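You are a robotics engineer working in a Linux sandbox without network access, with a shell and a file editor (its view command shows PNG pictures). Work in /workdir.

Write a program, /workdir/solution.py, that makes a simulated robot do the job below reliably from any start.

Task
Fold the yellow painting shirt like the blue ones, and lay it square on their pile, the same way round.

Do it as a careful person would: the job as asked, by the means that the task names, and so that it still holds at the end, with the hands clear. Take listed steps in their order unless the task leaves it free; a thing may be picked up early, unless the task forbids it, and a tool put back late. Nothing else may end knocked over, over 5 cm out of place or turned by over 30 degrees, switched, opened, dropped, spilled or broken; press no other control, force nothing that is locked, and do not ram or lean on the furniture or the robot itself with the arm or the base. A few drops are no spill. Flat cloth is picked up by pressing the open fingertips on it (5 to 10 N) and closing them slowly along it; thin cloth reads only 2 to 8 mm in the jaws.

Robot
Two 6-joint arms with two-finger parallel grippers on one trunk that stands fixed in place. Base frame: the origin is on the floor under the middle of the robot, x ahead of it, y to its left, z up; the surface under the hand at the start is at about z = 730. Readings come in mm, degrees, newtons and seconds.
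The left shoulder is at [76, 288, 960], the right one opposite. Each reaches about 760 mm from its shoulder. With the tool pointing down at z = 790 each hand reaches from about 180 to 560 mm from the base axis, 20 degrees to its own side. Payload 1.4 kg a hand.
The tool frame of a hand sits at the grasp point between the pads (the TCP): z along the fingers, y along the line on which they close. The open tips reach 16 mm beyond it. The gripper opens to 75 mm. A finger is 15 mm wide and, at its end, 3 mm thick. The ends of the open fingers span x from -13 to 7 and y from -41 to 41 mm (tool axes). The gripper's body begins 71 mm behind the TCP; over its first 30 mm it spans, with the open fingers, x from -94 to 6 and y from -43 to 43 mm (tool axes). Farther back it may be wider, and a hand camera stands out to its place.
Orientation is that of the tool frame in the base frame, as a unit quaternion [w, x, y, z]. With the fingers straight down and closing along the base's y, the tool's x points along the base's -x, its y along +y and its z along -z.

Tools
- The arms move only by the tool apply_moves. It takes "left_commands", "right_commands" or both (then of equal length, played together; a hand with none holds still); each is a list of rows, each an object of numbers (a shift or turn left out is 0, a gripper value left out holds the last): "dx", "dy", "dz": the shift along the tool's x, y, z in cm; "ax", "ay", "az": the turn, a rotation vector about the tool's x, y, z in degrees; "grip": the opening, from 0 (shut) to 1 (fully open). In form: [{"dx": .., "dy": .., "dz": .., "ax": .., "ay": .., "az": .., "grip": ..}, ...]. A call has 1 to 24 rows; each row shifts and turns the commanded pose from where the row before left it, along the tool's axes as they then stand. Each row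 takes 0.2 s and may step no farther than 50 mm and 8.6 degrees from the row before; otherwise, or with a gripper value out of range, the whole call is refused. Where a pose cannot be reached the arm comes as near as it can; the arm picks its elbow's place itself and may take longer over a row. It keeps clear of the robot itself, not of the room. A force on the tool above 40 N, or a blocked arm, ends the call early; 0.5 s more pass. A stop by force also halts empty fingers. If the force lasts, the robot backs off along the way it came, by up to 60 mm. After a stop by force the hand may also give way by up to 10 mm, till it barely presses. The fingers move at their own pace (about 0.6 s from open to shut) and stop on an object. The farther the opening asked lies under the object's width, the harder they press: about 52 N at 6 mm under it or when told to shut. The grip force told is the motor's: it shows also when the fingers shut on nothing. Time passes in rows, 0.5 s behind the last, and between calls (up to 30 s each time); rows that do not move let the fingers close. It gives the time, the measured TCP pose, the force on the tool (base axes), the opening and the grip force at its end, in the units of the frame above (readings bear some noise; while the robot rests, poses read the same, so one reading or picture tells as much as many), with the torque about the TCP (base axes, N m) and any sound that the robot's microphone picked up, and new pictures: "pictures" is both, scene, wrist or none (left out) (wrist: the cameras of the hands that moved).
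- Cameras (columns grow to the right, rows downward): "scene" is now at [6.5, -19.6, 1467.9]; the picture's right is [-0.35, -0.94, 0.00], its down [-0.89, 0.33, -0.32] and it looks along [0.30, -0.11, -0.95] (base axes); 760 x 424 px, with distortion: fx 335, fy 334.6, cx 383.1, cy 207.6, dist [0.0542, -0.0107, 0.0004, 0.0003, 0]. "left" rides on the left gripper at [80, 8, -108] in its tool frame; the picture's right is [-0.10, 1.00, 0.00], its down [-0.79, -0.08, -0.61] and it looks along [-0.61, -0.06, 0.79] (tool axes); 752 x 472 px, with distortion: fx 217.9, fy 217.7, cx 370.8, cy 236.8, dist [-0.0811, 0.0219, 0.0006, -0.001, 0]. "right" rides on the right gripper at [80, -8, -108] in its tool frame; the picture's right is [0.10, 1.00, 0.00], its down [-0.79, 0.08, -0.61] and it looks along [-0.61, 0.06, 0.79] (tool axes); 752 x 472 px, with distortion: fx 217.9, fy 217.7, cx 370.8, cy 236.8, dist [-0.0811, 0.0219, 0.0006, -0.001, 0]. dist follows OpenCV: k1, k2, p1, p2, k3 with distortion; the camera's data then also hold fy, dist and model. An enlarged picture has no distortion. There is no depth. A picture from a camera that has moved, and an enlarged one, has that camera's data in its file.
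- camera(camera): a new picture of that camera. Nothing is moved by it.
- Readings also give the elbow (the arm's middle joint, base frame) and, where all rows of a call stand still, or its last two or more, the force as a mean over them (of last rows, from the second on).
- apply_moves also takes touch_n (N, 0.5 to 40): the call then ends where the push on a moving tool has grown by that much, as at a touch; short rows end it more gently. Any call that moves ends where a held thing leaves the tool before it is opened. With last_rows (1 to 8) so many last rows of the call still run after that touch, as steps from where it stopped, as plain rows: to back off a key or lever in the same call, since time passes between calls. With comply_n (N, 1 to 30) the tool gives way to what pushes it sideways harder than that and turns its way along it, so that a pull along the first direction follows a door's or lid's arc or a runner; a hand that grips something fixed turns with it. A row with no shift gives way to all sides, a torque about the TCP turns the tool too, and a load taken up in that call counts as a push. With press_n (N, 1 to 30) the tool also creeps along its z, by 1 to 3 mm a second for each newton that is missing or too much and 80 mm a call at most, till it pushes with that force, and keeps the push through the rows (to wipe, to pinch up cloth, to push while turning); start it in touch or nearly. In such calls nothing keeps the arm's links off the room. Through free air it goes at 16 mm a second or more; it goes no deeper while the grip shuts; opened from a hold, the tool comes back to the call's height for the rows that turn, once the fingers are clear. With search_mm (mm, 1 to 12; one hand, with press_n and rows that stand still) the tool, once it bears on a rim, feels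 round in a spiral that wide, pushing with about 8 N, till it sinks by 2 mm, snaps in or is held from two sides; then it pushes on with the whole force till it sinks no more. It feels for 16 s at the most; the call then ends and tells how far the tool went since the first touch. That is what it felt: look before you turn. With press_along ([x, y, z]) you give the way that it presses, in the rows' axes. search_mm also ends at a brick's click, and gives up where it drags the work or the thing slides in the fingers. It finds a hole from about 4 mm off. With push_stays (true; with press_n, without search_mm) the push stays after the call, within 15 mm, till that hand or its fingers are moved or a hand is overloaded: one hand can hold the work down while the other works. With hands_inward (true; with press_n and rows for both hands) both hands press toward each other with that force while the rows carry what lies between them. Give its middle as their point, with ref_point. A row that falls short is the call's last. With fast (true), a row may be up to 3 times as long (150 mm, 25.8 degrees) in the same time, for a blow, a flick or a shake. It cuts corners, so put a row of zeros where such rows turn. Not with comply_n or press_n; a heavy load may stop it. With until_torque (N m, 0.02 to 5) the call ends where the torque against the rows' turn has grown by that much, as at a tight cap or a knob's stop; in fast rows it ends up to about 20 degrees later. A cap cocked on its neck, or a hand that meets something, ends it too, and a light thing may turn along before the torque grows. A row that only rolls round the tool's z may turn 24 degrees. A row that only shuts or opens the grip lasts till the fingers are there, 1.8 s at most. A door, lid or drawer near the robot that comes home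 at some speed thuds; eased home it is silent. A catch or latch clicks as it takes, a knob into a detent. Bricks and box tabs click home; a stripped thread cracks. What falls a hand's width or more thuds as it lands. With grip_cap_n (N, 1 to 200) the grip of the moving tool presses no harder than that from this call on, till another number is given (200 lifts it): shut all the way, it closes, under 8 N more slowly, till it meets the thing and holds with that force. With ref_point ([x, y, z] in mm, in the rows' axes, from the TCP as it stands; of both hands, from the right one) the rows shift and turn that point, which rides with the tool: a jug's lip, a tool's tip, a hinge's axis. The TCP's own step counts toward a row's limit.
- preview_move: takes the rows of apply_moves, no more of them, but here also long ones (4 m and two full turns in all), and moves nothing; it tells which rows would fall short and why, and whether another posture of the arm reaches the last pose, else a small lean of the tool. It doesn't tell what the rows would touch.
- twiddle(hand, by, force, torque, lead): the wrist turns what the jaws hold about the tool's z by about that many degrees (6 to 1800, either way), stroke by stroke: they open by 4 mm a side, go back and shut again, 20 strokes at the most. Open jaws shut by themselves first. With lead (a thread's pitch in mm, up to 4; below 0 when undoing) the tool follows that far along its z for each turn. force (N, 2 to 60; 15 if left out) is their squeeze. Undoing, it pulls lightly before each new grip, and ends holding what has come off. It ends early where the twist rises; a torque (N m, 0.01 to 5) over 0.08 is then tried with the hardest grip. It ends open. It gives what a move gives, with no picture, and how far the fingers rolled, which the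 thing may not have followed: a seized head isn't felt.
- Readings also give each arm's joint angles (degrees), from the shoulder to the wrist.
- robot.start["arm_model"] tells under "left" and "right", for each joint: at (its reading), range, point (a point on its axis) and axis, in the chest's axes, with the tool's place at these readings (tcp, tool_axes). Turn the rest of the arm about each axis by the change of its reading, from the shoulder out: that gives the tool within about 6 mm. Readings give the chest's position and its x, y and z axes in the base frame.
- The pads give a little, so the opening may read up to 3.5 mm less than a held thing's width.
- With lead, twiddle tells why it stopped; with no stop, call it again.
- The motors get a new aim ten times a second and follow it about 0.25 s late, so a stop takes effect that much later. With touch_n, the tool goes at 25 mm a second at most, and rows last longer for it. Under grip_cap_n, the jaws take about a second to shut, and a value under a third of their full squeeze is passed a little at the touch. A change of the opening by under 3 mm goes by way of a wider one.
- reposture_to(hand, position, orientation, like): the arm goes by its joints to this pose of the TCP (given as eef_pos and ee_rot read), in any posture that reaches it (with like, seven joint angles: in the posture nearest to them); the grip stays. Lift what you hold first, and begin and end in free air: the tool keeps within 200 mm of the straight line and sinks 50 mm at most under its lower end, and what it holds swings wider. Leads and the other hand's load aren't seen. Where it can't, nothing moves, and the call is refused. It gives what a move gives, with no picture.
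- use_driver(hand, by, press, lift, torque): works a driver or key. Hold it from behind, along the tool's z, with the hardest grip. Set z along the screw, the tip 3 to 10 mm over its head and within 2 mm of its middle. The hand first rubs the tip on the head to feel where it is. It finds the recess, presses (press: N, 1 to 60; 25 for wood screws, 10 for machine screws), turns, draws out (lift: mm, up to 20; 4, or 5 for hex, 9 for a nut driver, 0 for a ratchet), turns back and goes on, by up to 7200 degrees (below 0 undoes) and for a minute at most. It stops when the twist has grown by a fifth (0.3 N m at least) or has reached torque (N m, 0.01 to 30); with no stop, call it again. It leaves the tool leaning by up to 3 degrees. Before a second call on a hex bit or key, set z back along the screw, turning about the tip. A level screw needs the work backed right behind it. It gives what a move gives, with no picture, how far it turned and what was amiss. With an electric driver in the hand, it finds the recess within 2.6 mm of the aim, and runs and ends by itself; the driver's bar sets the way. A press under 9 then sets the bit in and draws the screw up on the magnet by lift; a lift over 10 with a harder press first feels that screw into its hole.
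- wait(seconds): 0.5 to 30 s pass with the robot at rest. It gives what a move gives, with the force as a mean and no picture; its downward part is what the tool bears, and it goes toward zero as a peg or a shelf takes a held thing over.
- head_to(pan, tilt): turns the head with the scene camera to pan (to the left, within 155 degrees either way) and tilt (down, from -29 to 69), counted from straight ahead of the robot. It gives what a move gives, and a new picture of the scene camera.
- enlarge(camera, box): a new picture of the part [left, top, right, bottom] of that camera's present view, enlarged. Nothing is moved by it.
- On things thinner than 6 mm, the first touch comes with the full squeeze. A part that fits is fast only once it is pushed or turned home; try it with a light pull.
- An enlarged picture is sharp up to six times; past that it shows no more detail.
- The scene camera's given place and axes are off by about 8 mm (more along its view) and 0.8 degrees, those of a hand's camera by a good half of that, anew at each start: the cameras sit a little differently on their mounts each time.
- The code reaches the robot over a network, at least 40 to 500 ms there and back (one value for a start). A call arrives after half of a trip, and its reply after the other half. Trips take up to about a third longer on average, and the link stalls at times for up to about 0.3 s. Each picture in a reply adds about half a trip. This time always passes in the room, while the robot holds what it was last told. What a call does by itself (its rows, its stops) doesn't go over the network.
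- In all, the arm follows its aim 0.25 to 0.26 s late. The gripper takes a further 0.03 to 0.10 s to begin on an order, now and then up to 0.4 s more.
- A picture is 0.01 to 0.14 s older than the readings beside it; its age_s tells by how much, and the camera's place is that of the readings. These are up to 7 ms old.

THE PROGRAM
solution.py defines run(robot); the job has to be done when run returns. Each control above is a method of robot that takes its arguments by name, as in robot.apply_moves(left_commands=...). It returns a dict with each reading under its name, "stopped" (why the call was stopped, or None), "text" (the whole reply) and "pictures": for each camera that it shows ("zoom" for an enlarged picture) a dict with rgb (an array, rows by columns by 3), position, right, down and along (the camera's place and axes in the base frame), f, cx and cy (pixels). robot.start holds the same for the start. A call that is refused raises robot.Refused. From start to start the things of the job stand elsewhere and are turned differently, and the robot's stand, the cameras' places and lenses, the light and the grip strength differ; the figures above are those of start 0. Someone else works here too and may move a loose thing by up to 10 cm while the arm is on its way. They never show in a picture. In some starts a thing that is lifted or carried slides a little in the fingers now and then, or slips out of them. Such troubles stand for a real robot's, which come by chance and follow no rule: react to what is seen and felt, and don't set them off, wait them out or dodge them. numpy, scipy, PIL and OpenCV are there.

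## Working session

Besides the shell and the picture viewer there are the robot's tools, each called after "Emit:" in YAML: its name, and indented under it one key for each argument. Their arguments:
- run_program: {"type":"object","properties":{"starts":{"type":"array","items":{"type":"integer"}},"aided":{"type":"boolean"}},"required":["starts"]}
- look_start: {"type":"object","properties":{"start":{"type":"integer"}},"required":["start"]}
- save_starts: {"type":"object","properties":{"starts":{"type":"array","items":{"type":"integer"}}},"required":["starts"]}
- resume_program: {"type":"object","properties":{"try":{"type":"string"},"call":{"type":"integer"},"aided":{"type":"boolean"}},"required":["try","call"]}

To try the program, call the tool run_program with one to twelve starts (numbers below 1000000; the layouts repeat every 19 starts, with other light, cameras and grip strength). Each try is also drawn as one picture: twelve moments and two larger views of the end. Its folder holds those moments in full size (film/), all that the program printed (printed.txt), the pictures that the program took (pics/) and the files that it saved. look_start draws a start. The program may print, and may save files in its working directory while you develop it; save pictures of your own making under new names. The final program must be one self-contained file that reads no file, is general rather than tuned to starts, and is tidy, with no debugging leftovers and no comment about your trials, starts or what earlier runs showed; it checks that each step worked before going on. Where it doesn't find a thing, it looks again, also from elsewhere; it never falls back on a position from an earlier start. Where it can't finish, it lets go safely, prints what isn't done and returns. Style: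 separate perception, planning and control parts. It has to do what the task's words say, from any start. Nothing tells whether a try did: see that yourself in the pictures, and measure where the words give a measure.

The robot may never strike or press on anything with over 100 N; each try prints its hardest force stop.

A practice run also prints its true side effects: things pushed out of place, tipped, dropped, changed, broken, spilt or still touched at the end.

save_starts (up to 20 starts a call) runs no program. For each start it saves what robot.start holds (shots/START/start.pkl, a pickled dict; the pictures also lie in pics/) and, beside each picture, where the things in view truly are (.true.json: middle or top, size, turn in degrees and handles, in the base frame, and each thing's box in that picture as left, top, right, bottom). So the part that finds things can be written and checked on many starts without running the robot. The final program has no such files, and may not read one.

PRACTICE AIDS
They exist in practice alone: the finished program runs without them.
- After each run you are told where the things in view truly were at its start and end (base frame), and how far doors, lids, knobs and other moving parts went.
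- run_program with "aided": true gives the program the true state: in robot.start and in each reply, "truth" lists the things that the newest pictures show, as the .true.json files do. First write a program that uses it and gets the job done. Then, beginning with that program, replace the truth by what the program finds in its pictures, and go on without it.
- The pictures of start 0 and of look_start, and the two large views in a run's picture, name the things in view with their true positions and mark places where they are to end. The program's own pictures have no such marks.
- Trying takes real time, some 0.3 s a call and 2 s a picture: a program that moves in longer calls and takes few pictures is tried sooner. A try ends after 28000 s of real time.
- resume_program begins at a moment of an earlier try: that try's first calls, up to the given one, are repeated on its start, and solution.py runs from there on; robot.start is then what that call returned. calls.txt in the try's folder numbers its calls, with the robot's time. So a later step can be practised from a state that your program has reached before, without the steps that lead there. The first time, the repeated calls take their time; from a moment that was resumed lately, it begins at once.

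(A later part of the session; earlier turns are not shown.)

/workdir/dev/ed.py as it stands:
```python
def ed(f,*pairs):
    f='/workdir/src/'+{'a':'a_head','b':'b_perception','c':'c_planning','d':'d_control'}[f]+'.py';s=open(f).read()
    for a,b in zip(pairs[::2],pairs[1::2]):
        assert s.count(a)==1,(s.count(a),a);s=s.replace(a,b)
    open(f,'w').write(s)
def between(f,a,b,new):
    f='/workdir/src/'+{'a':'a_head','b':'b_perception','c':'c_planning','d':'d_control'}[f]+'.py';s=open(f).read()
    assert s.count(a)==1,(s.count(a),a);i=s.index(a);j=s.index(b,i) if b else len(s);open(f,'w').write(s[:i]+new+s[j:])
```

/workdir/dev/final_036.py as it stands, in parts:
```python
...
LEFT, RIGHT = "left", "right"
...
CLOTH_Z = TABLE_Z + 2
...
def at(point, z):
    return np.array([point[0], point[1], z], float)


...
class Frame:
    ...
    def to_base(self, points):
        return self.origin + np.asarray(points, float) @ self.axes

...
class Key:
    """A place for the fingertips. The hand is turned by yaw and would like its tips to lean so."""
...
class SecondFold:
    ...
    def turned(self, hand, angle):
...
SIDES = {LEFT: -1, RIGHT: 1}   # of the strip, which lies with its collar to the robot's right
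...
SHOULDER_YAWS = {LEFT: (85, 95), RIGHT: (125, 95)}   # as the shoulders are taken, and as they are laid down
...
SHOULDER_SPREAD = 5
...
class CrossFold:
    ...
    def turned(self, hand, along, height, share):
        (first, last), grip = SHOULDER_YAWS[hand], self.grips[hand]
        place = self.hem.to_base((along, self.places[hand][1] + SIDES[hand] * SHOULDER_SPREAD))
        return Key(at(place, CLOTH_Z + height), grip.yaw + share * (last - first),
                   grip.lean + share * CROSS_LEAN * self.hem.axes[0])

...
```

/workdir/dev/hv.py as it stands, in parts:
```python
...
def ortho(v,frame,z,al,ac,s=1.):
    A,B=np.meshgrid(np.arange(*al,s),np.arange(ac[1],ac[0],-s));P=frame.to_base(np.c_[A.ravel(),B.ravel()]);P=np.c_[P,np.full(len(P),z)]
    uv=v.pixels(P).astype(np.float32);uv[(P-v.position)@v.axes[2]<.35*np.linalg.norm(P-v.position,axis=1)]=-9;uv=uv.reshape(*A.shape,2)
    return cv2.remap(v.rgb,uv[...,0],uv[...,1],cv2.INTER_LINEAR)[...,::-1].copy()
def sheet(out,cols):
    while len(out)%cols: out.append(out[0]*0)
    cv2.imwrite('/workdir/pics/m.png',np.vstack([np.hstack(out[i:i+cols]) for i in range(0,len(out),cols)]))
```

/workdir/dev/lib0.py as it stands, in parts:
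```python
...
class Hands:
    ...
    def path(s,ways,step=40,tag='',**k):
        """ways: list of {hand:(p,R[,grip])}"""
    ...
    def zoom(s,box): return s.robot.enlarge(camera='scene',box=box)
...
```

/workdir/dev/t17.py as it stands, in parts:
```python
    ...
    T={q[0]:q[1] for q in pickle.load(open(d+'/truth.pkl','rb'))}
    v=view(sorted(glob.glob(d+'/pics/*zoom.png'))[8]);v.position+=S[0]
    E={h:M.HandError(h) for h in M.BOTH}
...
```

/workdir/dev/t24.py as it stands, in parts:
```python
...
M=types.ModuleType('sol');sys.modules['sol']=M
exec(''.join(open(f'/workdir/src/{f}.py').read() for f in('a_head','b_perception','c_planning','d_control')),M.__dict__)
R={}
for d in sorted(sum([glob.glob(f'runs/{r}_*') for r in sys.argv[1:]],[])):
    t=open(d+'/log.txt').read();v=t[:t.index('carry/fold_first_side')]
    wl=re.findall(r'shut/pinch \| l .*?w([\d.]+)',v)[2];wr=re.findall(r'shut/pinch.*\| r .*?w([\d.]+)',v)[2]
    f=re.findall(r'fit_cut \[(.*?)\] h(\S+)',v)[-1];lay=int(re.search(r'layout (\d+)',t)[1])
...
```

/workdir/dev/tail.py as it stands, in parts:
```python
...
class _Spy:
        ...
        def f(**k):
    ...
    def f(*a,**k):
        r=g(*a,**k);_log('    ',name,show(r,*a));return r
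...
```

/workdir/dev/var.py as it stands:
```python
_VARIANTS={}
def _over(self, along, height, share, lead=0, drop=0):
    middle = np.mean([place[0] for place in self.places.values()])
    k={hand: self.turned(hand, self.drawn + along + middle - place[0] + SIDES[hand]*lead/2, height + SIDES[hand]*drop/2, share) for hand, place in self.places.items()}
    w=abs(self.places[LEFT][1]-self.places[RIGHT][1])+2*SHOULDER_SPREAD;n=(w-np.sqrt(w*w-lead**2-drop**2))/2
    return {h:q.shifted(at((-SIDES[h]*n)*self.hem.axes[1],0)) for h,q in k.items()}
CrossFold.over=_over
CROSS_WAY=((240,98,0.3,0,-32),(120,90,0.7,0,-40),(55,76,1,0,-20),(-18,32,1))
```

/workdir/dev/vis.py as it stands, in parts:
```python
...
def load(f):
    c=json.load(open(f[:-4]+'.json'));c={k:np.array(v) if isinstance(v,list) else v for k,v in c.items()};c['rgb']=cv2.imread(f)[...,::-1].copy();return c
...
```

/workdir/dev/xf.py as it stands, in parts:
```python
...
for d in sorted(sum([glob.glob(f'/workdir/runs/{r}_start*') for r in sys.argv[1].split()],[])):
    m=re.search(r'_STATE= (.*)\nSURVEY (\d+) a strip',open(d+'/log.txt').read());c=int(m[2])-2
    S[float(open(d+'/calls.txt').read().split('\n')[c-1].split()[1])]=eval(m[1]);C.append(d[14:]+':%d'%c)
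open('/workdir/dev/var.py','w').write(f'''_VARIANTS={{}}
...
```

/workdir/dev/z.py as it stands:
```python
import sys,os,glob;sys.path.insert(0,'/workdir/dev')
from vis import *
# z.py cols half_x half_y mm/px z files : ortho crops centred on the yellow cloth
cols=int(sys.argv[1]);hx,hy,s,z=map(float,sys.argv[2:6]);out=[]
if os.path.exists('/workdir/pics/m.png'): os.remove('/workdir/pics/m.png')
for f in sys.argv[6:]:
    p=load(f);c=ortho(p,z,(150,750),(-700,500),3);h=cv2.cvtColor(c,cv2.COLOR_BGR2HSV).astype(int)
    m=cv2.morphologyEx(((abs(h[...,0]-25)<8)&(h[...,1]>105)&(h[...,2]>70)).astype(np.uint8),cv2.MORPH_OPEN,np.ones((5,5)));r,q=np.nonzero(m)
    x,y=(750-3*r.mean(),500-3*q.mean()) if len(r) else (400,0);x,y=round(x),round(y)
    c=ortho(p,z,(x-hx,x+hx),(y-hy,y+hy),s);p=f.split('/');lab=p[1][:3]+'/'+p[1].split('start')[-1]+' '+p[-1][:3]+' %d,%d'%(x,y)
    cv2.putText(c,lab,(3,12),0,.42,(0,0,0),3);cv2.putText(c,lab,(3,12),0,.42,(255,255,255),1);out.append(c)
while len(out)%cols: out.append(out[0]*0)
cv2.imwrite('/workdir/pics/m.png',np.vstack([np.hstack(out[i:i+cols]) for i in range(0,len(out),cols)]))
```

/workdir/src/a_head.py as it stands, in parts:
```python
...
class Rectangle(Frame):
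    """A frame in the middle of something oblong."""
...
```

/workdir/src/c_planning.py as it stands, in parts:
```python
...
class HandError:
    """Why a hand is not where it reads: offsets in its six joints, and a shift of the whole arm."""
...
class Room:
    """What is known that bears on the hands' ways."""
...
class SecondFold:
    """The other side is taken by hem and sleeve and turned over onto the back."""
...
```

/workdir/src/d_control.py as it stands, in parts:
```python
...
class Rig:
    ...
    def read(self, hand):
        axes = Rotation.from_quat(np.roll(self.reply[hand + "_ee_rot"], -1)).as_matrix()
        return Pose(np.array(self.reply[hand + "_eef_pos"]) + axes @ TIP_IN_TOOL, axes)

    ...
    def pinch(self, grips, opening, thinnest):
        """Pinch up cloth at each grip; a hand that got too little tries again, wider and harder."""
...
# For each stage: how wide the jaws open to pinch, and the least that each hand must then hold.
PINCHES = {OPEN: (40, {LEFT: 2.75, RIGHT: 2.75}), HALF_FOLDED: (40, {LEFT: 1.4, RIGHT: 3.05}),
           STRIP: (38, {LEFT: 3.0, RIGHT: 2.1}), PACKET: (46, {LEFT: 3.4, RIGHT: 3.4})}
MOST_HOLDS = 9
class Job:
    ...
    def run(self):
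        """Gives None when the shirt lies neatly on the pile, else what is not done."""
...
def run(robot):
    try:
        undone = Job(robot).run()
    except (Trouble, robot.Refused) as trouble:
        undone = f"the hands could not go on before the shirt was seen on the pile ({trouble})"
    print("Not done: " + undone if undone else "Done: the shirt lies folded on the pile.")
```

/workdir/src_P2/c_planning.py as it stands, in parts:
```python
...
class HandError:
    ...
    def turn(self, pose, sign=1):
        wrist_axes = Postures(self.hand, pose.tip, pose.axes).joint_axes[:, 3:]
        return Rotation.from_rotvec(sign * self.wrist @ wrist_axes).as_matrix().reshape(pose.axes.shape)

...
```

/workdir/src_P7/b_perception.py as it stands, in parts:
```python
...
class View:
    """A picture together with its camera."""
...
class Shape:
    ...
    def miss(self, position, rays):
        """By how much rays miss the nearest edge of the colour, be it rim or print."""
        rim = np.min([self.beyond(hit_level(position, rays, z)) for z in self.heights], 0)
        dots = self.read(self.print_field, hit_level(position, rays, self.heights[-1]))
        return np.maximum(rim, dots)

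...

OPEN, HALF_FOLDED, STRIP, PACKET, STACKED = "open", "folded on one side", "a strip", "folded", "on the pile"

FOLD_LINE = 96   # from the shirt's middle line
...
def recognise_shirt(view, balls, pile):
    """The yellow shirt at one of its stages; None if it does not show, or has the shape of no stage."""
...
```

View /workdir/pics/m.png

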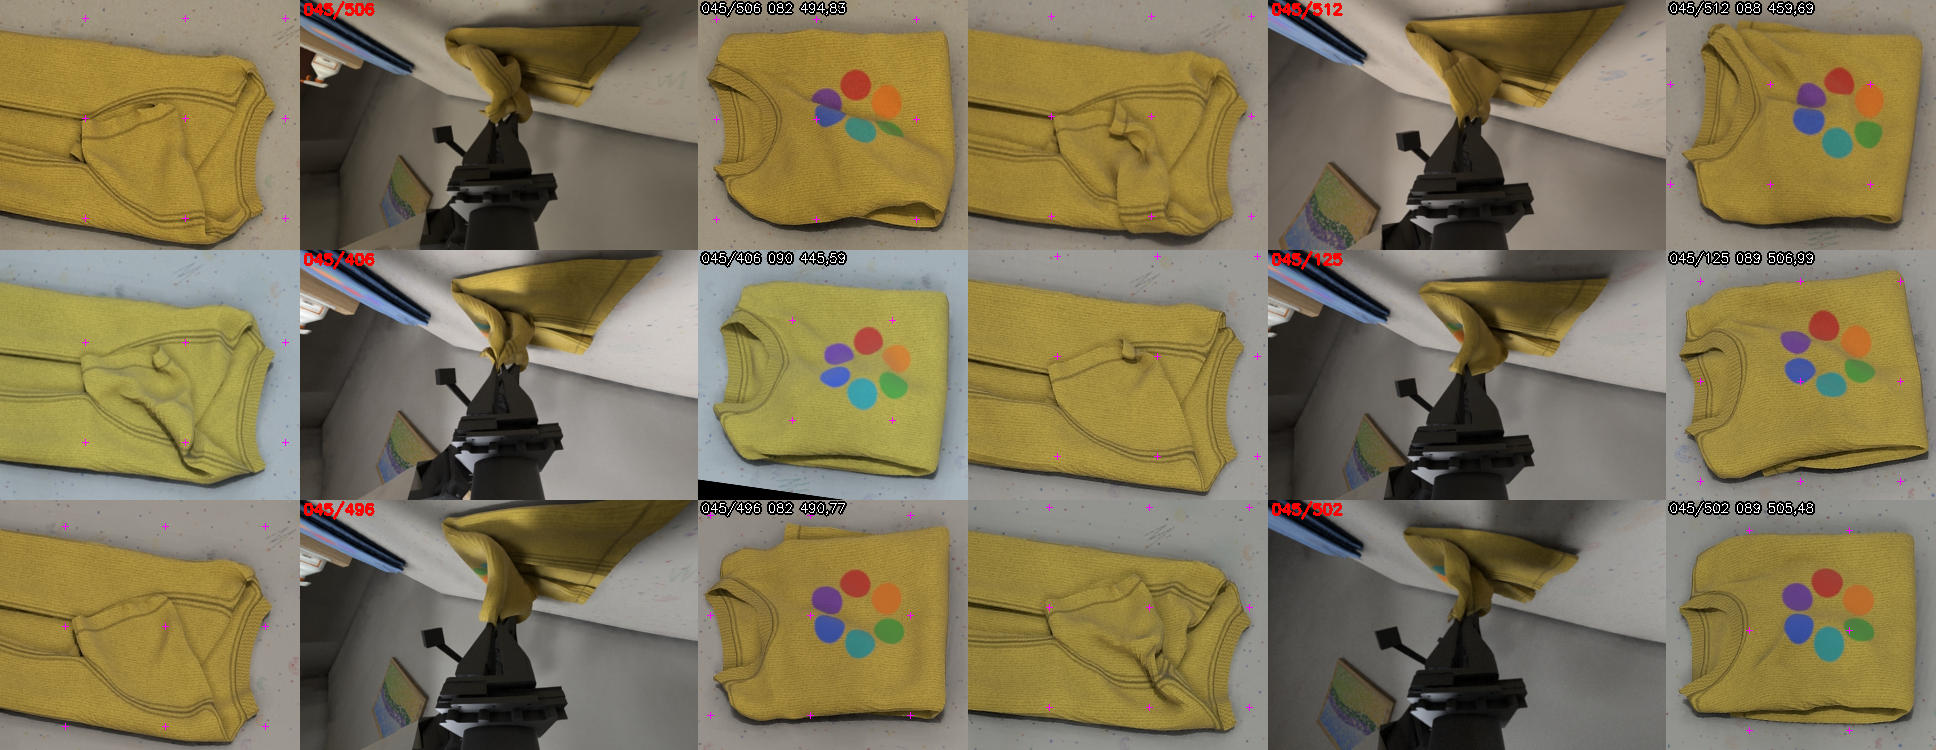

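```bash
cd /workdir && cat > dev/t25.py <<'E'
import sys,types,glob,re,json,pickle,cv2,numpy as np
np.set_printoptions(precision=0,suppress=True,linewidth=250)
M=types.ModuleType('sol');sys.modules['sol']=M
exec(''.join(open(f'/workdir/src/{f}.py').read() for f in('a_head','b_perception','c_planning','d_control')),M.__dict__)
def view(f): j=json.load(open(f[:-4]+'.json'));j['rgb']=cv2.imread(f)[...,::-1];return M.View(j)
sys.path.insert(0,'dev');from hv import ortho,sheet
out=[]
for d in sorted(sum([glob.glob(f'runs/{r}_*') for r in sys.argv[1:]],[])):
    t=open(d+'/log.txt').read();S=eval(re.search(r'_STATE= (.*)\nSURVEY \d+ folded on',t)[1]);u=t[t.index('folded on one side\n'):];u=u[:u.index('a strip')]
    wr=re.findall(r'shut/pinch.*\| r .*?w([\d.]+)',u)[2::3];wc=re.findall(r'carry/fold_second.*\| r .*?w([\d.]+)',u)[-1];miss=re.findall(r'miss.*(\[.*?\]) elbow',u)[-1]
    Z=sorted(glob.glob(d+'/pics/*zoom.png'));v,w=view(Z[6]),view(Z[8]);v.position+=S[0];w.position+=S[0]
    E={h:M.HandError(h) for h in M.BOTH}
    for h,c in zip(M.BOTH,S[1]): E[h].causes=np.array(c[0])
    room=M.Room(E,M.Rectangle(np.array([350,-450.]),0,215,180));s=M.recognise_shirt(v,np.array([[0,0,0,1.]]),room.pile);p=M.SecondFold(s.frame,s.shape.outline,room);k=p.grips['right']
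    A=ortho(v,s.frame,734,(225,425),(-275,-125),1.);q=p.places['right'];cv2.circle(A,(int(q[0]-225),int(-125-q[1])),3,(255,0,255),-1)
    im=np.vstack([A,ortho(w,s.frame,738,(235,435),(-100,85),1.)])
    for i,l in enumerate((d[5:8]+'/'+d[-3:]+' '+' '.join(wr)+'>'+wc,'tw%d %s'%(round(k.yaw-s.frame.heading-180),k.lean),str(np.array(miss[1:-1].split(),float)))): cv2.putText(im,l,(2,12+13*i),0,.42,(0,0,0),1)
    out.append(im)
sheet(out,8)
E
python3 dev/t25.py 040 045
```

```text
(no output)
```

View /workdir/pics/m.png

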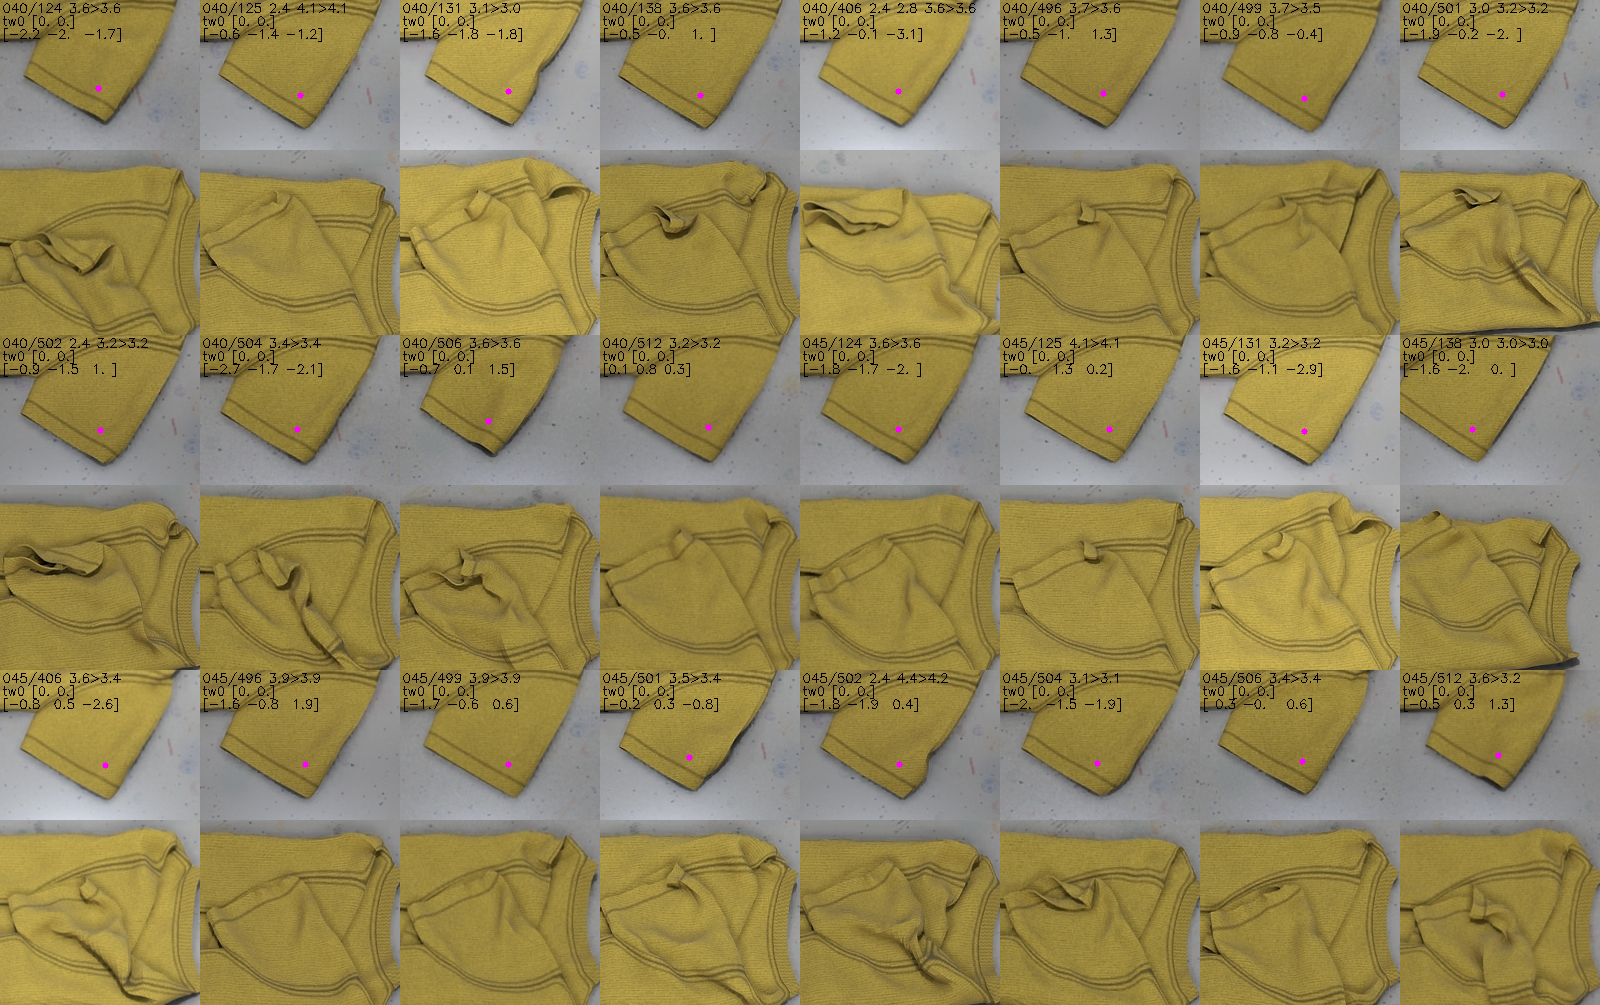

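```bash
cd /workdir && grep -A1 "^PINCHES" dev/final_036.py && cp -r src src_P8_before && python3 - <<'E'
import sys;sys.path.insert(0,'dev')
from ed import ed
ed('c',"key=lambda stance: stance[0])[:160])","key=lambda stance: stance[0])[:320])",
'''# The way over: from the hem, how high, and the share of the hands' turn. The hem is sighted after the second.
CROSS_WAY = ((230, 130, 0.3), (120, 124, 0.7), (62, 85, 1), (-19, 28, 1))
''','''# The way over: from the hem, how high, the share of the hands' turn, and how much lower the right hand goes,
# so that the loose sleeve under it has no room to fall open. The hem is sighted after the second place.
CROSS_WAY = ((240, 98, 0.3, 32), (120, 90, 0.7, 40), (55, 76, 1, 20), (-18, 32, 1, 0))
''',
'''    def turned(self, hand, along, height, share):
        (first, last), grip = SHOULDER_YAWS[hand], self.grips[hand]
        place = self.hem.to_base((along, self.places[hand][1] + SIDES[hand] * SHOULDER_SPREAD))
        return Key(at(place, CLOTH_Z + height), grip.yaw + share * (last - first),
''','''    def turned(self, hand, along, height, share=0, tilt=0):
        (first, last), grip, side = SHOULDER_YAWS[hand], self.grips[hand], SIDES[hand]
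        spread = SHOULDER_SPREAD - tilt ** 2 / 4 / np.linalg.norm(self.places[RIGHT] - self.places[LEFT])
        place = self.hem.to_base((along, self.places[hand][1] + side * spread))
        return Key(at(place, CLOTH_Z + height - side * tilt / 2), grip.yaw + share * (last - first),
''',
"def over(self, along, height, share):","def over(self, along, height, share, tilt):",
"middle - place[0], height, share)","middle - place[0], height, share, tilt)",
"place[0] + farther, height, 0) for","place[0] + farther, height) for")
E
time python3 dev/t24.py 025 026 027 028 045; python3 dev/fin.py 045; python3 dev/fin.py 040 | tail -3; cat dev/fin.py
```

```text
PINCHES = {OPEN: (40, {LEFT: 2.6, RIGHT: 2.1}), HALF_FOLDED: (40, {LEFT: 1.4, RIGHT: 1.4}),
           STRIP: (38, {LEFT: 2.9, RIGHT: 2.1}), PACKET: (46, {LEFT: 3.4, RIGHT: 3.4})}
0 gap 35 margins 9 15 [179. -94.] 3.3 | [26.] tw24 lean[-32. -17.] | [399.] tw0 lean[20.  1.]
1 gap 31 margins 11 11 [177.  99.] -4.6 | [36.] tw-16 lean[-34.  13.] | [399.] tw0 lean[28. -2.]
2 gap 40 margins 12 12 [238.   8.] -7.7 | [26.] tw8 lean[-20.  -0.] | [399.] tw8 lean[28.  0.]
3 gap 34 margins 12 11 [259.   9.] -0.5 | [26.] tw16 lean[-23.  -6.] | [389.] tw16 lean[35. 10.]
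4 gap 43 margins 19 10 [205.  -9.] 3.3 | [26.] tw16 lean[-26.  -9.] | [399.] tw8 lean[27.  5.]
5 gap 31 margins 24 4 [260.  86.] 5.7 | [26.] tw24 lean[-31. -18.] | [379.] tw24 lean[38. 22.]
6 gap 39 margins 14 12 [209. -23.] -7.0 | [26.] tw24 lean[-31.  -9.] | [399.] tw8 lean[20.  0.]
7 gap 35 margins 29 12 [206.  66.] 3.9 | [26.] tw16 lean[-26. -10.] | [389.] tw8 lean[35.  7.]
8 gap 33 margins 27 11 [233.  47.] 1.7 | [26.] tw16 lean[-15.  -5.] | [389.] tw16 lean[34. 11.]
9 gap 35 margins 34 14 [184. 105.] -2.9 | [36.] tw24 lean[-34. -13.] | [399.] tw16 lean[31.  7.]
10 gap 34 margins 31 12 [215. 136.] -10.2 | [26.] tw16 lean[-32.  -3.] | [399.] tw16 lean[32.  3.]
11 gap 37 margins 21 12 [212.  54.] -3.6 | [26.] tw8 lean[-28.  -2.] | [399.] tw0 lean[32. -2.]
12 gap 33 margins 8 19 [218. -96.] 10.1 | [26.] tw24 lean[-17. -11.] | [399.] tw16 lean[32. 16.]
13 gap 34 margins 38 10 [183. 188.] -2.6 | [36.] tw16 lean[-35.  -8.] | [399.] tw24 lean[37. 15.]
14 gap 33 margins 27 10 [227.  28.] 7.9 | [26.] tw24 lean[-24. -15.] | [399.] tw16 lean[37. 16.]
15 gap 34 margins 15 13 [180.  39.] -1.3 | [26.] tw0 lean[-36.   1.] | [399.] tw-8 lean[28. -5.]
16 gap 35 margins 26 11 [278.  88.] -10.0 | [26.] tw0 lean[-8.  1.] | [399.] tw16 lean[40.  4.]
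17 gap 32 margins 35 8 [228. 170.] -3.3 | [26.] tw16 lean[-27.  -6.] | [379.] tw24 lean[37. 14.]
18 gap 38 margins 22 11 [257.  48.] -5.5 | [26.] tw8 lean[-12.  -1.] | [399.] tw16 lean[35.  7.]
124 tops 19 29 33 33 p-neck 50 corners [  87 -105] [97 79] [-105   78] [-106  -86] neck [105  -8] hem 62 mid [-14  -6] sleeve [ 18 -34]
125 tops 24 28 33 36 p-neck 59 corners [-107  -85] [101 -84] [90 89] [-99  78] neck [105  -8] hem 57 mid [-13  -2] sleeve [ 50 -34]
131 tops 30 29 37 36 p-neck 39 corners [-101  -87] [ 90 -92] [83 89] [-105   83] neck [94  3] hem 64 mid [-16  -3] sleeve [ 11 -15]
138 tops 32 39 41 41 p-neck 17 corners [-94 -83] [ 99 -68] [93 87] [-96  73] neck [84 24] hem 90 mid [-9  2] sleeve [  3 -55]
406 tops 22 41 42 42 p-neck 44 corners [-105  -92] [ 94 -73] [72 89] [-114   66] neck [98 13] hem 59 mid [-21   0] sleeve [-35  32]
496 tops 21 26 33 33 p-neck 66 corners [-113  -86] [103 -85] [86 93] [-104   80] neck [106   8] hem 52 mid [-15   1] sleeve [ 34 -25]
499 tops 24 26 33 33 p-neck 45 corners [-107  -83] [ 94 -72] [ 84 105] [-103   87] neck [101   7] hem 62 mid [-16   6] sleeve [ 32 -19]
501 tops 28 32 38 32 p-neck 31 corners [-111  -90] [ 96 -87] [84 93] [-110   77] neck [104   2] hem 54 mid [-15  -4] sleeve [ 12 -15]
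502 tops 26 41 32 33 p-neck 46 corners [-102  -85] [ 99 -85] [105  72] [-108   67] neck [106  14] hem 71 mid [-9 -5] sleeve [  9 -41]
504 tops 18 33 32 33 p-neck 63 corners [-119  -72] [105 -72] [ 92 101] [-98  95] neck [102  25] hem 39 mid [-18   9] sleeve [17 13]
506 tops 22 32 47 39 p-neck 61 corners [ 93 -93] [99 80] [-100   94] [-110  -81] neck [111  -1] hem 58 mid [-13   3] sleeve [-40  27]
512 tops 26 45 41 37 p-neck 27 corners [-98 -87] [ 80 -86] [79 93] [-98  87] neck [93 -2] hem 71 mid [-15   4] sleeve [-12  40]
504 tops 20 39 36 33 p-neck 45 corners [-109  -87] [ 89 -96] [90 87] [-108   82] neck [104  -2] hem 60 mid [-16  -1] sleeve [-37  49]
506 tops 23 31 35 39 p-neck 32 corners [-101  -84] [ 90 -97] [86 88] [-97  85] neck [99 -7] hem 68 mid [-13   0] sleeve [-23  26]
512 tops 22 29 38 39 p-neck 41 corners [ 82 -90] [92 80] [-95  89] [-94 -76] neck [101  -8] hem 69 mid [-11   6] sleeve [ 23 -27]
import pickle,json,glob,numpy as np,sys,re
np.set_printoptions(precision=0,suppress=True,linewidth=200)
for d in sorted(glob.glob('runs/%s_*'%sys.argv[1])):
    T={t[0]:t for t in pickle.load(open(d+'/truth.pkl','rb'))};S={m[2]:int(m[1]) for m in re.finditer(r'SURVEY (\d+) (.*)',open(d+'/log.txt').read())}
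    o=d.split('start')[-1]+' tops '+' '.join('%d'%(T[n][1]['top_z']-(772 if 'pile' in k else 730)) for k,n in S.items() if n in T and k!='open')
    if 'folded' in S:
        t=T[S['folded']][1];o+=' p-neck %d'%(t['neck'][1]-np.mean(t['own_corners'][:2],0)[1])
    if 'on the pile' in S:
        _,t,p=T[S['on the pile']];p=[q[2] for q in T.values() if q[2]][0];c=np.array(p[0][0])
        o+=' corners '+' '.join(str((np.array(k[:2])-c).astype(int)) for k in t['corners'])+' neck %s hem %d mid %s'%((t['neck'][:2]-c).astype(int),np.mean(t['own_corners'][:2],0)[0]-c[0],(t['centre'][:2]-c).astype(int))
        o+=' sleeve %s'%(np.array(t['own_corners'][3][:2])-c).astype(int)
    print(o)
real	0m18.429s
user	0m12.838s
sys	0m5.710s
```

```bash
cd /workdir && sed -i 's/{LEFT: 1.4, RIGHT: 3.05}/{LEFT: 1.4, RIGHT: 1.4}/; s/STRIP: (38, {LEFT: 3.0,/STRIP: (38, {LEFT: 2.9,/' src/d_control.py && echo '_VARIANTS={}' > dev/var.py && sh dev/build.sh && H=14 sh dev/dryall.sh "0 1 5" "12 14 17"; sh dev/build.sh final; awk 'length>120' solution.py; python3 -m pyflakes solution.py 2>&1 | head; cp solution.py dev/final_046.py; cp -r src src_P8
```

```text
== 0 t60 cpu23 A906 [24, 0] [14 -7][5 0] | T (436 -22 [ 33 -13])(574 46 [17 17]) [ -1 -73][ 38 -13] [ -8 -70][ 38 -13]
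== 1 t61 cpu21 A904 [-16, 8] [13 -3][5 0] | T (436 -22 [ 33 -13])(574 46 [17 17]) [ -2 -64][11 11] [-13 -60][ 8 14]
   !! take1 arms 14 [581. -24. 782.][31.  3.]
== 5 t61 cpu19 A3975 [24, 24] [14 -7][5 1] | T (436 -22 [ 33 -13])(574 46 [17 17]) [  8 -63][ 38 -13] [  8 -63][ 30 -16]
   !! take1 tabr 8 [646.  27. 733.][39. 22.]
   !! take1 arms 16 [623.  14. 681.][33. 19.]
== 12 t60 cpu25 A805 [24, 8] [14 -7][5 0] | T (436 -22 [ 33 -13])(574 46 [17 17]) [ 12 -74][ 38 -13] [ 10 -68][ 38 -13]
   !! last ikl 3 [ 282. -420.  810.][ 10. -68.]
   !! letgo4 ikl 4 [ 280. -419.  810.][  9. -69.]
== 14 t60 cpu20 A1720 [24, 24] [14 -7][5 1] | T (436 -22 [ 33 -13])(574 46 [17 17]) [  7 -63][ 13 -11] [  7 -63][ 4 -9]
== 17 t60 cpu20 A1762 [16, 24] [13 -8][5 1] | T (436 -22 [ 33 -13])(574 46 [17 17]) [  8 -63][ 13 -11] [  7 -63][ 4 -9]
   !! take1 arms 16 [582.  38. 687.][33. 11.]
python3.13: No module named pyflakes
```

Emit:
run_program:
  starts: [2007,2009,2010,2011,2012,2013,2014,2015,2016,2017,2018,2019]

```text
start 2007: the program ran to its end; ended at 170 s after 89 calls; force stops 0; side effects: none; picture: runs/046_start2007/film.png
truly, at the start (base frame, mm): yellow painting shirt middle [443.0, -54.0, 732.0], its own corners (two of the hem, then the upper outer ends) [[187.0, 71.0, 732.0], [243.0, -257.0, 732.0], [599.0, -283.0, 733.0], [513.0, 214.0, 733.0]], the middle of its top edge [643.0, -20.0, 732.0], 100% lying open; folded painting shirt middle [358.0, -483.0, 761.0], turned -89.0 degrees; folded painting shirt middle [356.0, -480.0, 740.0], turned -91.0 degrees
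truly, at the end (base frame, mm): yellow painting shirt middle [348.0, -476.0, 786.0], its own corners (two of the hem, then the upper outer ends) [[426.0, -443.0, 782.0], [416.0, -497.0, 785.0], [399.0, -424.0, 788.0], [397.0, -506.0, 781.0]], the middle of its top edge [460.0, -470.0, 773.0], 26% lying open; door lever middle [39.0, 501.0, 1021.0], turned to -0.0 degrees (shut 0.0, open 40.0); folded painting shirt middle [357.0, -484.0, 761.0], turned -89.0 degrees; folded painting shirt middle [356.0, -480.0, 740.0], turned -91.0 degrees
truly, parts that move: door lever turns from 0 (shut) to 40 (open) degrees: -0 at the start, -0 to -0 on the way, -0 at the end
Done: the shirt lies folded on the pile.

start 2009: the program ran to its end; ended at 183 s after 92 calls; force stops 0; side effects: none; picture: runs/046_start2009/film.png
truly, at the start (base frame, mm): yellow painting shirt middle [470.0, 62.0, 732.0], its own corners (two of the hem, then the upper outer ends) [[217.0, 193.0, 732.0], [265.0, -136.0, 732.0], [620.0, -171.0, 733.0], [547.0, 328.0, 733.0]], the middle of its top edge [671.0, 91.0, 732.0], 100% lying open; folded painting shirt middle [358.0, -383.0, 761.0], turned -89.0 degrees; folded painting shirt middle [356.0, -380.0, 740.0], turned -91.0 degrees
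truly, at the end (base frame, mm): yellow painting shirt middle [339.0, -385.0, 784.0], its own corners (two of the hem, then the upper outer ends) [[417.0, -332.0, 788.0], [427.0, -376.0, 783.0], [383.0, -341.0, 797.0], [325.0, -354.0, 777.0]], the middle of its top edge [453.0, -380.0, 773.0], 27% lying open; folded painting shirt middle [357.0, -384.0, 761.0], turned -89.0 degrees; folded painting shirt middle [356.0, -380.0, 740.0], turned -91.0 degrees
truly, parts that move: door lever turns from 0 (shut) to 40 (open) degrees: -0 at the start, -0 to -0 on the way, -0 at the end
Done: the shirt lies folded on the pile.

start 2010: the program ran to its end; ended at 160 s after 81 calls; force stops 0; side effects: none; picture: runs/046_start2010/film.png
truly, at the start (base frame, mm): yellow painting shirt middle [409.0, 33.0, 732.0], its own corners (two of the hem, then the upper outer ends) [[184.0, 208.0, 732.0], [171.0, -125.0, 732.0], [514.0, -224.0, 733.0], [534.0, 280.0, 733.0]], the middle of its top edge [612.0, 25.0, 732.0], 100% lying open; folded painting shirt middle [358.0, -433.0, 761.0], turned -89.0 degrees; folded painting shirt middle [356.0, -430.0, 740.0], turned -91.0 degrees
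truly, at the end (base frame, mm): yellow painting shirt middle [346.0, -436.0, 784.0], its own corners (two of the hem, then the upper outer ends) [[443.0, -415.0, 783.0], [415.0, -482.0, 781.0], [398.0, -399.0, 798.0], [330.0, -404.0, 787.0]], the middle of its top edge [458.0, -440.0, 781.0], 28% lying open; door lever middle [39.0, 551.0, 1021.0], turned to -0.0 degrees (shut 0.0, open 40.0); folded painting shirt middle [358.0, -433.0, 761.0], turned -89.0 degrees; folded painting shirt middle [356.0, -430.0, 740.0], turned -91.0 degrees
truly, parts that move: door lever turns from 0 (shut) to 40 (open) degrees: -0 at the start, -0 to -0 on the way, -0 at the end
Done: the shirt lies folded on the pile.

start 2011: the program ran to its end; ended at 166 s after 87 calls; force stops 0; side effects: none; picture: runs/046_start2011/film.png
truly, at the start (base frame, mm): yellow painting shirt middle [502.0, 52.0, 732.0], its own corners (two of the hem, then the upper outer ends) [[302.0, 255.0, 732.0], [246.0, -73.0, 732.0], [572.0, -216.0, 732.0], [658.0, 281.0, 733.0]], the middle of its top edge [702.0, 17.0, 732.0], 100% lying open; folded painting shirt middle [408.0, -383.0, 761.0], turned -89.0 degrees; folded painting shirt middle [406.0, -380.0, 740.0], turned -91.0 degrees
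truly, at the end (base frame, mm): yellow painting shirt middle [399.0, -380.0, 784.0], its own corners (two of the hem, then the upper outer ends) [[475.0, -368.0, 781.0], [481.0, -412.0, 779.0], [443.0, -322.0, 786.0], [430.0, -376.0, 788.0]], the middle of its top edge [515.0, -379.0, 773.0], 26% lying open; folded painting shirt middle [407.0, -383.0, 761.0], turned -89.0 degrees; folded painting shirt middle [406.0, -380.0, 740.0], turned -91.0 degrees
Done: the shirt lies folded on the pile.

start 2012: the program ran to its end; ended at 180 s after 92 calls; force stops 0; side effects: none; picture: runs/046_start2012/film.png
truly, at the start (base frame, mm): yellow painting shirt middle [460.0, 155.0, 732.0], its own corners (two of the hem, then the upper outer ends) [[240.0, 336.0, 732.0], [219.0, 4.0, 732.0], [559.0, -104.0, 733.0], [591.0, 400.0, 733.0]], the middle of its top edge [663.0, 143.0, 732.0], 100% lying open; folded painting shirt middle [358.0, -333.0, 761.0], turned -89.0 degrees; folded painting shirt middle [356.0, -330.0, 740.0], turned -91.0 degrees
truly, at the end (base frame, mm): yellow painting shirt middle [345.0, -333.0, 784.0], its own corners (two of the hem, then the upper outer ends) [[417.0, -296.0, 780.0], [427.0, -332.0, 782.0], [400.0, -293.0, 798.0], [347.0, -302.0, 790.0]], the middle of its top edge [459.0, -330.0, 773.0], 28% lying open; folded painting shirt middle [358.0, -333.0, 761.0], turned -89.0 degrees; folded painting shirt middle [356.0, -330.0, 740.0], turned -91.0 degrees
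truly, parts that move: door lever turns from 0 (shut) to 40 (open) degrees: -0 at the start, -0 to -0 on the way, -0 at the end
Done: the shirt lies folded on the pile.

start 2013: the program ran to its end; ended at 167 s after 81 calls; force stops 0; side effects: none; picture: runs/046_start2013/film.png
truly, at the start (base frame, mm): yellow painting shirt middle [480.0, 33.0, 732.0], its own corners (two of the hem, then the upper outer ends) [[263.0, 219.0, 732.0], [235.0, -113.0, 732.0], [573.0, -228.0, 733.0], [616.0, 275.0, 733.0]], the middle of its top edge [682.0, 16.0, 732.0], 100% lying open; folded painting shirt middle [358.0, -433.0, 761.0], turned -89.0 degrees; folded painting shirt middle [356.0, -430.0, 740.0], turned -91.0 degrees
truly, at the end (base frame, mm): yellow painting shirt middle [348.0, -426.0, 784.0], its own corners (two of the hem, then the upper outer ends) [[432.0, -404.0, 781.0], [436.0, -450.0, 788.0], [390.0, -372.0, 788.0], [369.0, -406.0, 780.0]], the middle of its top edge [459.0, -428.0, 773.0], 26% lying open; folded painting shirt middle [358.0, -433.0, 761.0], turned -89.0 degrees; folded painting shirt middle [356.0, -430.0, 740.0], turned -91.0 degrees
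truly, parts that move: door lever turns from 0 (shut) to 40 (open) degrees: -0 at the start, -0 to -0 on the way, -0 at the end
Done: the shirt lies folded on the pile.

start 2014: the program ran to its end; ended at 163 s after 82 calls; force stops 0; side effects: none; picture: runs/046_start2014/film.png
truly, at the start (base frame, mm): yellow painting shirt middle [406.0, -83.0, 732.0], its own corners (two of the hem, then the upper outer ends) [[167.0, 73.0, 732.0], [182.0, -260.0, 732.0], [532.0, -330.0, 733.0], [509.0, 174.0, 733.0]], the middle of its top edge [609.0, -74.0, 732.0], 100% lying open; folded painting shirt middle [308.0, -483.0, 761.0], turned -89.0 degrees; folded painting shirt middle [306.0, -480.0, 740.0], turned -91.0 degrees
truly, at the end (base frame, mm): yellow painting shirt middle [297.0, -477.0, 787.0], its own corners (two of the hem, then the upper outer ends) [[376.0, -460.0, 782.0], [386.0, -509.0, 775.0], [359.0, -452.0, 789.0], [265.0, -431.0, 797.0]], the middle of its top edge [418.0, -490.0, 773.0], 29% lying open; folded painting shirt middle [307.0, -484.0, 761.0], turned -90.0 degrees; folded painting shirt middle [306.0, -480.0, 740.0], turned -91.0 degrees
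truly, parts that move: door lever turns from 0 (shut) to 40 (open) degrees: -0 at the start, -0 to -0 on the way, -0 at the end
Not done: the shirt is on the pile, but a part sticks out by 18 mm

start 2015: the program ran to its end; ended at 195 s after 87 calls; force stops 0; side effects: none; picture: runs/046_start2015/film.png
truly, at the start (base frame, mm): yellow painting shirt middle [416.0, 80.0, 732.0], its own corners (two of the hem, then the upper outer ends) [[196.0, 262.0, 732.0], [174.0, -70.0, 732.0], [514.0, -179.0, 733.0], [547.0, 324.0, 733.0]], the middle of its top edge [619.0, 67.0, 732.0], 100% lying open; folded painting shirt middle [308.0, -383.0, 761.0], turned -89.0 degrees; folded painting shirt middle [306.0, -380.0, 740.0], turned -91.0 degrees
truly, at the end (base frame, mm): yellow painting shirt middle [292.0, -380.0, 786.0], its own corners (two of the hem, then the upper outer ends) [[376.0, -360.0, 781.0], [355.0, -381.0, 778.0], [323.0, -315.0, 797.0], [310.0, -384.0, 784.0]], the middle of its top edge [402.0, -360.0, 773.0], 24% lying open; folded painting shirt middle [307.0, -384.0, 761.0], turned -89.0 degrees; folded painting shirt middle [306.0, -380.0, 740.0], turned -91.0 degrees; door lever middle [-11.0, 601.0, 1021.0], turned to -0.0 degrees (shut 0.0, open 40.0)
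truly, parts that move: door lever turns from 0 (shut) to 40 (open) degrees: -0 at the start, -0 to -0 on the way, -0 at the end
Done: the shirt lies folded on the pile.

start 2016: the program ran to its end; ended at 165 s after 81 calls; force stops 0; side effects: none; picture: runs/046_start2016/film.png
truly, at the start (base frame, mm): yellow painting shirt middle [470.0, -23.0, 732.0], its own corners (two of the hem, then the upper outer ends) [[263.0, 173.0, 732.0], [218.0, -156.0, 732.0], [549.0, -289.0, 733.0], [618.0, 211.0, 733.0]], the middle of its top edge [671.0, -51.0, 732.0], 100% lying open; folded painting shirt middle [358.0, -483.0, 761.0], turned -89.0 degrees; folded painting shirt middle [356.0, -480.0, 740.0], turned -91.0 degrees
truly, at the end (base frame, mm): yellow painting shirt middle [349.0, -485.0, 785.0], its own corners (two of the hem, then the upper outer ends) [[413.0, -472.0, 780.0], [415.0, -512.0, 783.0], [410.0, -438.0, 792.0], [341.0, -453.0, 791.0]], the middle of its top edge [471.0, -496.0, 773.0], 28% lying open; door lever middle [39.0, 501.0, 1021.0], turned to -0.0 degrees (shut 0.0, open 40.0); folded painting shirt middle [357.0, -484.0, 761.0], turned -89.0 degrees; folded painting shirt middle [356.0, -480.0, 740.0], turned -92.0 degrees
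truly, parts that move: door lever turns from 0 (shut) to 40 (open) degrees: -0 at the start, -0 to -0 on the way, -0 at the end
Done: the shirt lies folded on the pile.

start 2017: the program ran to its end; ended at 169 s after 87 calls; force stops 0; side effects: none; picture: runs/046_start2017/film.png
truly, at the start (base frame, mm): yellow painting shirt middle [490.0, 10.0, 732.0], its own corners (two of the hem, then the upper outer ends) [[261.0, 180.0, 732.0], [256.0, -153.0, 732.0], [601.0, -244.0, 733.0], [608.0, 260.0, 733.0]], the middle of its top edge [693.0, 7.0, 732.0], 100% lying open; folded painting shirt middle [358.0, -483.0, 761.0], turned -89.0 degrees; folded painting shirt middle [356.0, -480.0, 740.0], turned -91.0 degrees
truly, at the end (base frame, mm): yellow painting shirt middle [350.0, -473.0, 784.0], its own corners (two of the hem, then the upper outer ends) [[423.0, -446.0, 779.0], [436.0, -474.0, 783.0], [392.0, -417.0, 787.0], [401.0, -511.0, 781.0]], the middle of its top edge [465.0, -471.0, 773.0], 27% lying open; door lever middle [39.0, 501.0, 1021.0], turned to -0.0 degrees (shut 0.0, open 40.0); folded painting shirt middle [356.0, -483.0, 761.0], turned -90.0 degrees; folded painting shirt middle [355.0, -480.0, 740.0], turned -92.0 degrees
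truly, parts that move: door lever turns from 0 (shut) to 40 (open) degrees: -0 at the start, -0 to -0 on the way, -0 at the end
Done: the shirt lies folded on the pile.

start 2018: the program ran to its end; ended at 171 s after 87 calls; force stops 0; side effects: none; picture: runs/046_start2018/film.png
truly, at the start (base frame, mm): yellow painting shirt middle [440.0, 7.0, 732.0], its own corners (two of the hem, then the upper outer ends) [[201.0, 162.0, 732.0], [217.0, -170.0, 732.0], [567.0, -239.0, 732.0], [542.0, 265.0, 733.0]], the middle of its top edge [643.0, 17.0, 732.0], 100% lying open; folded painting shirt middle [308.0, -483.0, 761.0], turned -89.0 degrees; folded painting shirt middle [306.0, -480.0, 740.0], turned -91.0 degrees
truly, at the end (base frame, mm): yellow painting shirt middle [297.0, -478.0, 784.0], its own corners (two of the hem, then the upper outer ends) [[353.0, -443.0, 780.0], [358.0, -495.0, 783.0], [363.0, -436.0, 783.0], [302.0, -482.0, 777.0]], the middle of its top edge [427.0, -487.0, 768.0], 31% lying open; folded painting shirt middle [307.0, -484.0, 761.0], turned -89.0 degrees; folded painting shirt middle [306.0, -480.0, 740.0], turned -91.0 degrees; door lever middle [-11.0, 501.0, 1021.0], turned to -0.0 degrees (shut 0.0, open 40.0)
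truly, parts that move: door lever turns from 0 (shut) to 40 (open) degrees: -0 at the start, -0 to -0 on the way, -0 at the end
Done: the shirt lies folded on the pile.

start 2019: the program ran to its end; ended at 196 s after 93 calls; force stops 0; side effects: none; picture: runs/046_start2019/film.png
truly, at the start (base frame, mm): yellow painting shirt middle [488.0, 107.0, 732.0], its own corners (two of the hem, then the upper outer ends) [[242.0, 251.0, 732.0], [274.0, -80.0, 732.0], [626.0, -133.0, 733.0], [578.0, 369.0, 733.0]], the middle of its top edge [690.0, 127.0, 732.0], 100% lying open; folded painting shirt middle [408.0, -383.0, 761.0], turned -89.0 degrees; folded painting shirt middle [406.0, -380.0, 740.0], turned -91.0 degrees; door lever middle [89.0, 601.0, 1021.0], turned to -0.0 degrees (shut 0.0, open 40.0)
truly, at the end (base frame, mm): yellow painting shirt middle [394.0, -385.0, 783.0], its own corners (two of the hem, then the upper outer ends) [[469.0, -328.0, 783.0], [469.0, -404.0, 778.0], [452.0, -340.0, 791.0], [418.0, -406.0, 779.0]], the middle of its top edge [515.0, -382.0, 773.0], 29% lying open; folded painting shirt middle [408.0, -383.0, 761.0], turned -89.0 degrees; folded painting shirt middle [406.0, -380.0, 740.0], turned -91.0 degrees
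truly, parts that move: door lever turns from 0 (shut) to 40 (open) degrees: -0 at the start, -0 to -0 on the way, -0 at the end
Done: the shirt lies folded on the pile.
```

```bash
cd /workdir && python3 dev/judge.py 046; cp pics/m.png pics/j.png; cat > dev/four.py <<'E'
# four.py RUN : half-folded, strip, packet, end of clean runs
import sys,glob,subprocess,cv2,numpy as np
D=sorted(glob.glob(f'runs/{sys.argv[1]}_*'));Z=[sorted(glob.glob(d+'/pics/*zoom.png')) for d in D];n=len(D);cols=[]
for i,a in((6,(200,250,2.1,735)),(8,(125,250,1.31,735)),(10,(125,135,1.31,750)),(-1,(140,125,1.47,780))):
    subprocess.run(['python3','dev/z.py','1',*map(str,a),*[z[i] for z in Z]]);im=cv2.imread('pics/m.png');im=cv2.resize(im,(im.shape[1],190*n),interpolation=cv2.INTER_AREA)
    cols.append(im[:,170:] if i==8 else im)
im=np.hstack(cols);h=190*((n+1)//2);cv2.imwrite('pics/m.png',np.hstack([im[:h],im[h:2*h]]))
E
python3 dev/four.py 046
```

```text
2007 pile 214x189 shirt 207x182 full [228. 194.] turn +6 worst corner 17 out 8 collar 13
2009 pile 212x185 shirt 201x189 full [218. 199.] turn +4 worst corner 14 out 6 collar 13
2010 pile 211x186 shirt 200x192 full [219. 206.] turn -4 worst corner 18 out 10 collar 15
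2011 pile 215x190 shirt 211x178 full [231. 187.] turn +1 worst corner 9 out 4 collar 14
2012 pile 212x187 shirt 206x187 full [222. 197.] turn +2 worst corner 11 out 8 collar 12
2013 pile 214x188 shirt 206x183 full [221. 189.] turn +2 worst corner 11 out 3 collar 11
2014 pile 213x187 shirt 206x196 full [221. 219.] turn -1 worst corner 17 out 18 collar 12
2015 pile 214x188 shirt 205x170 full [221. 178.] turn +4 worst corner 19 out 4 collar 10
2016 pile 213x188 shirt 214x187 full [230. 192.] turn -0 worst corner 11 out 2 collar 12
2017 pile 212x185 shirt 208x180 full [226. 187.] turn +5 worst corner 18 out 4 collar 13
2018 pile 214x188 shirt 223x192 full [242. 209.] turn +2 worst corner 17 out 12 collar 13
2019 pile 212x186 shirt 212x194 full [228. 202.] turn -1 worst corner 11 out 4 collar 12
```

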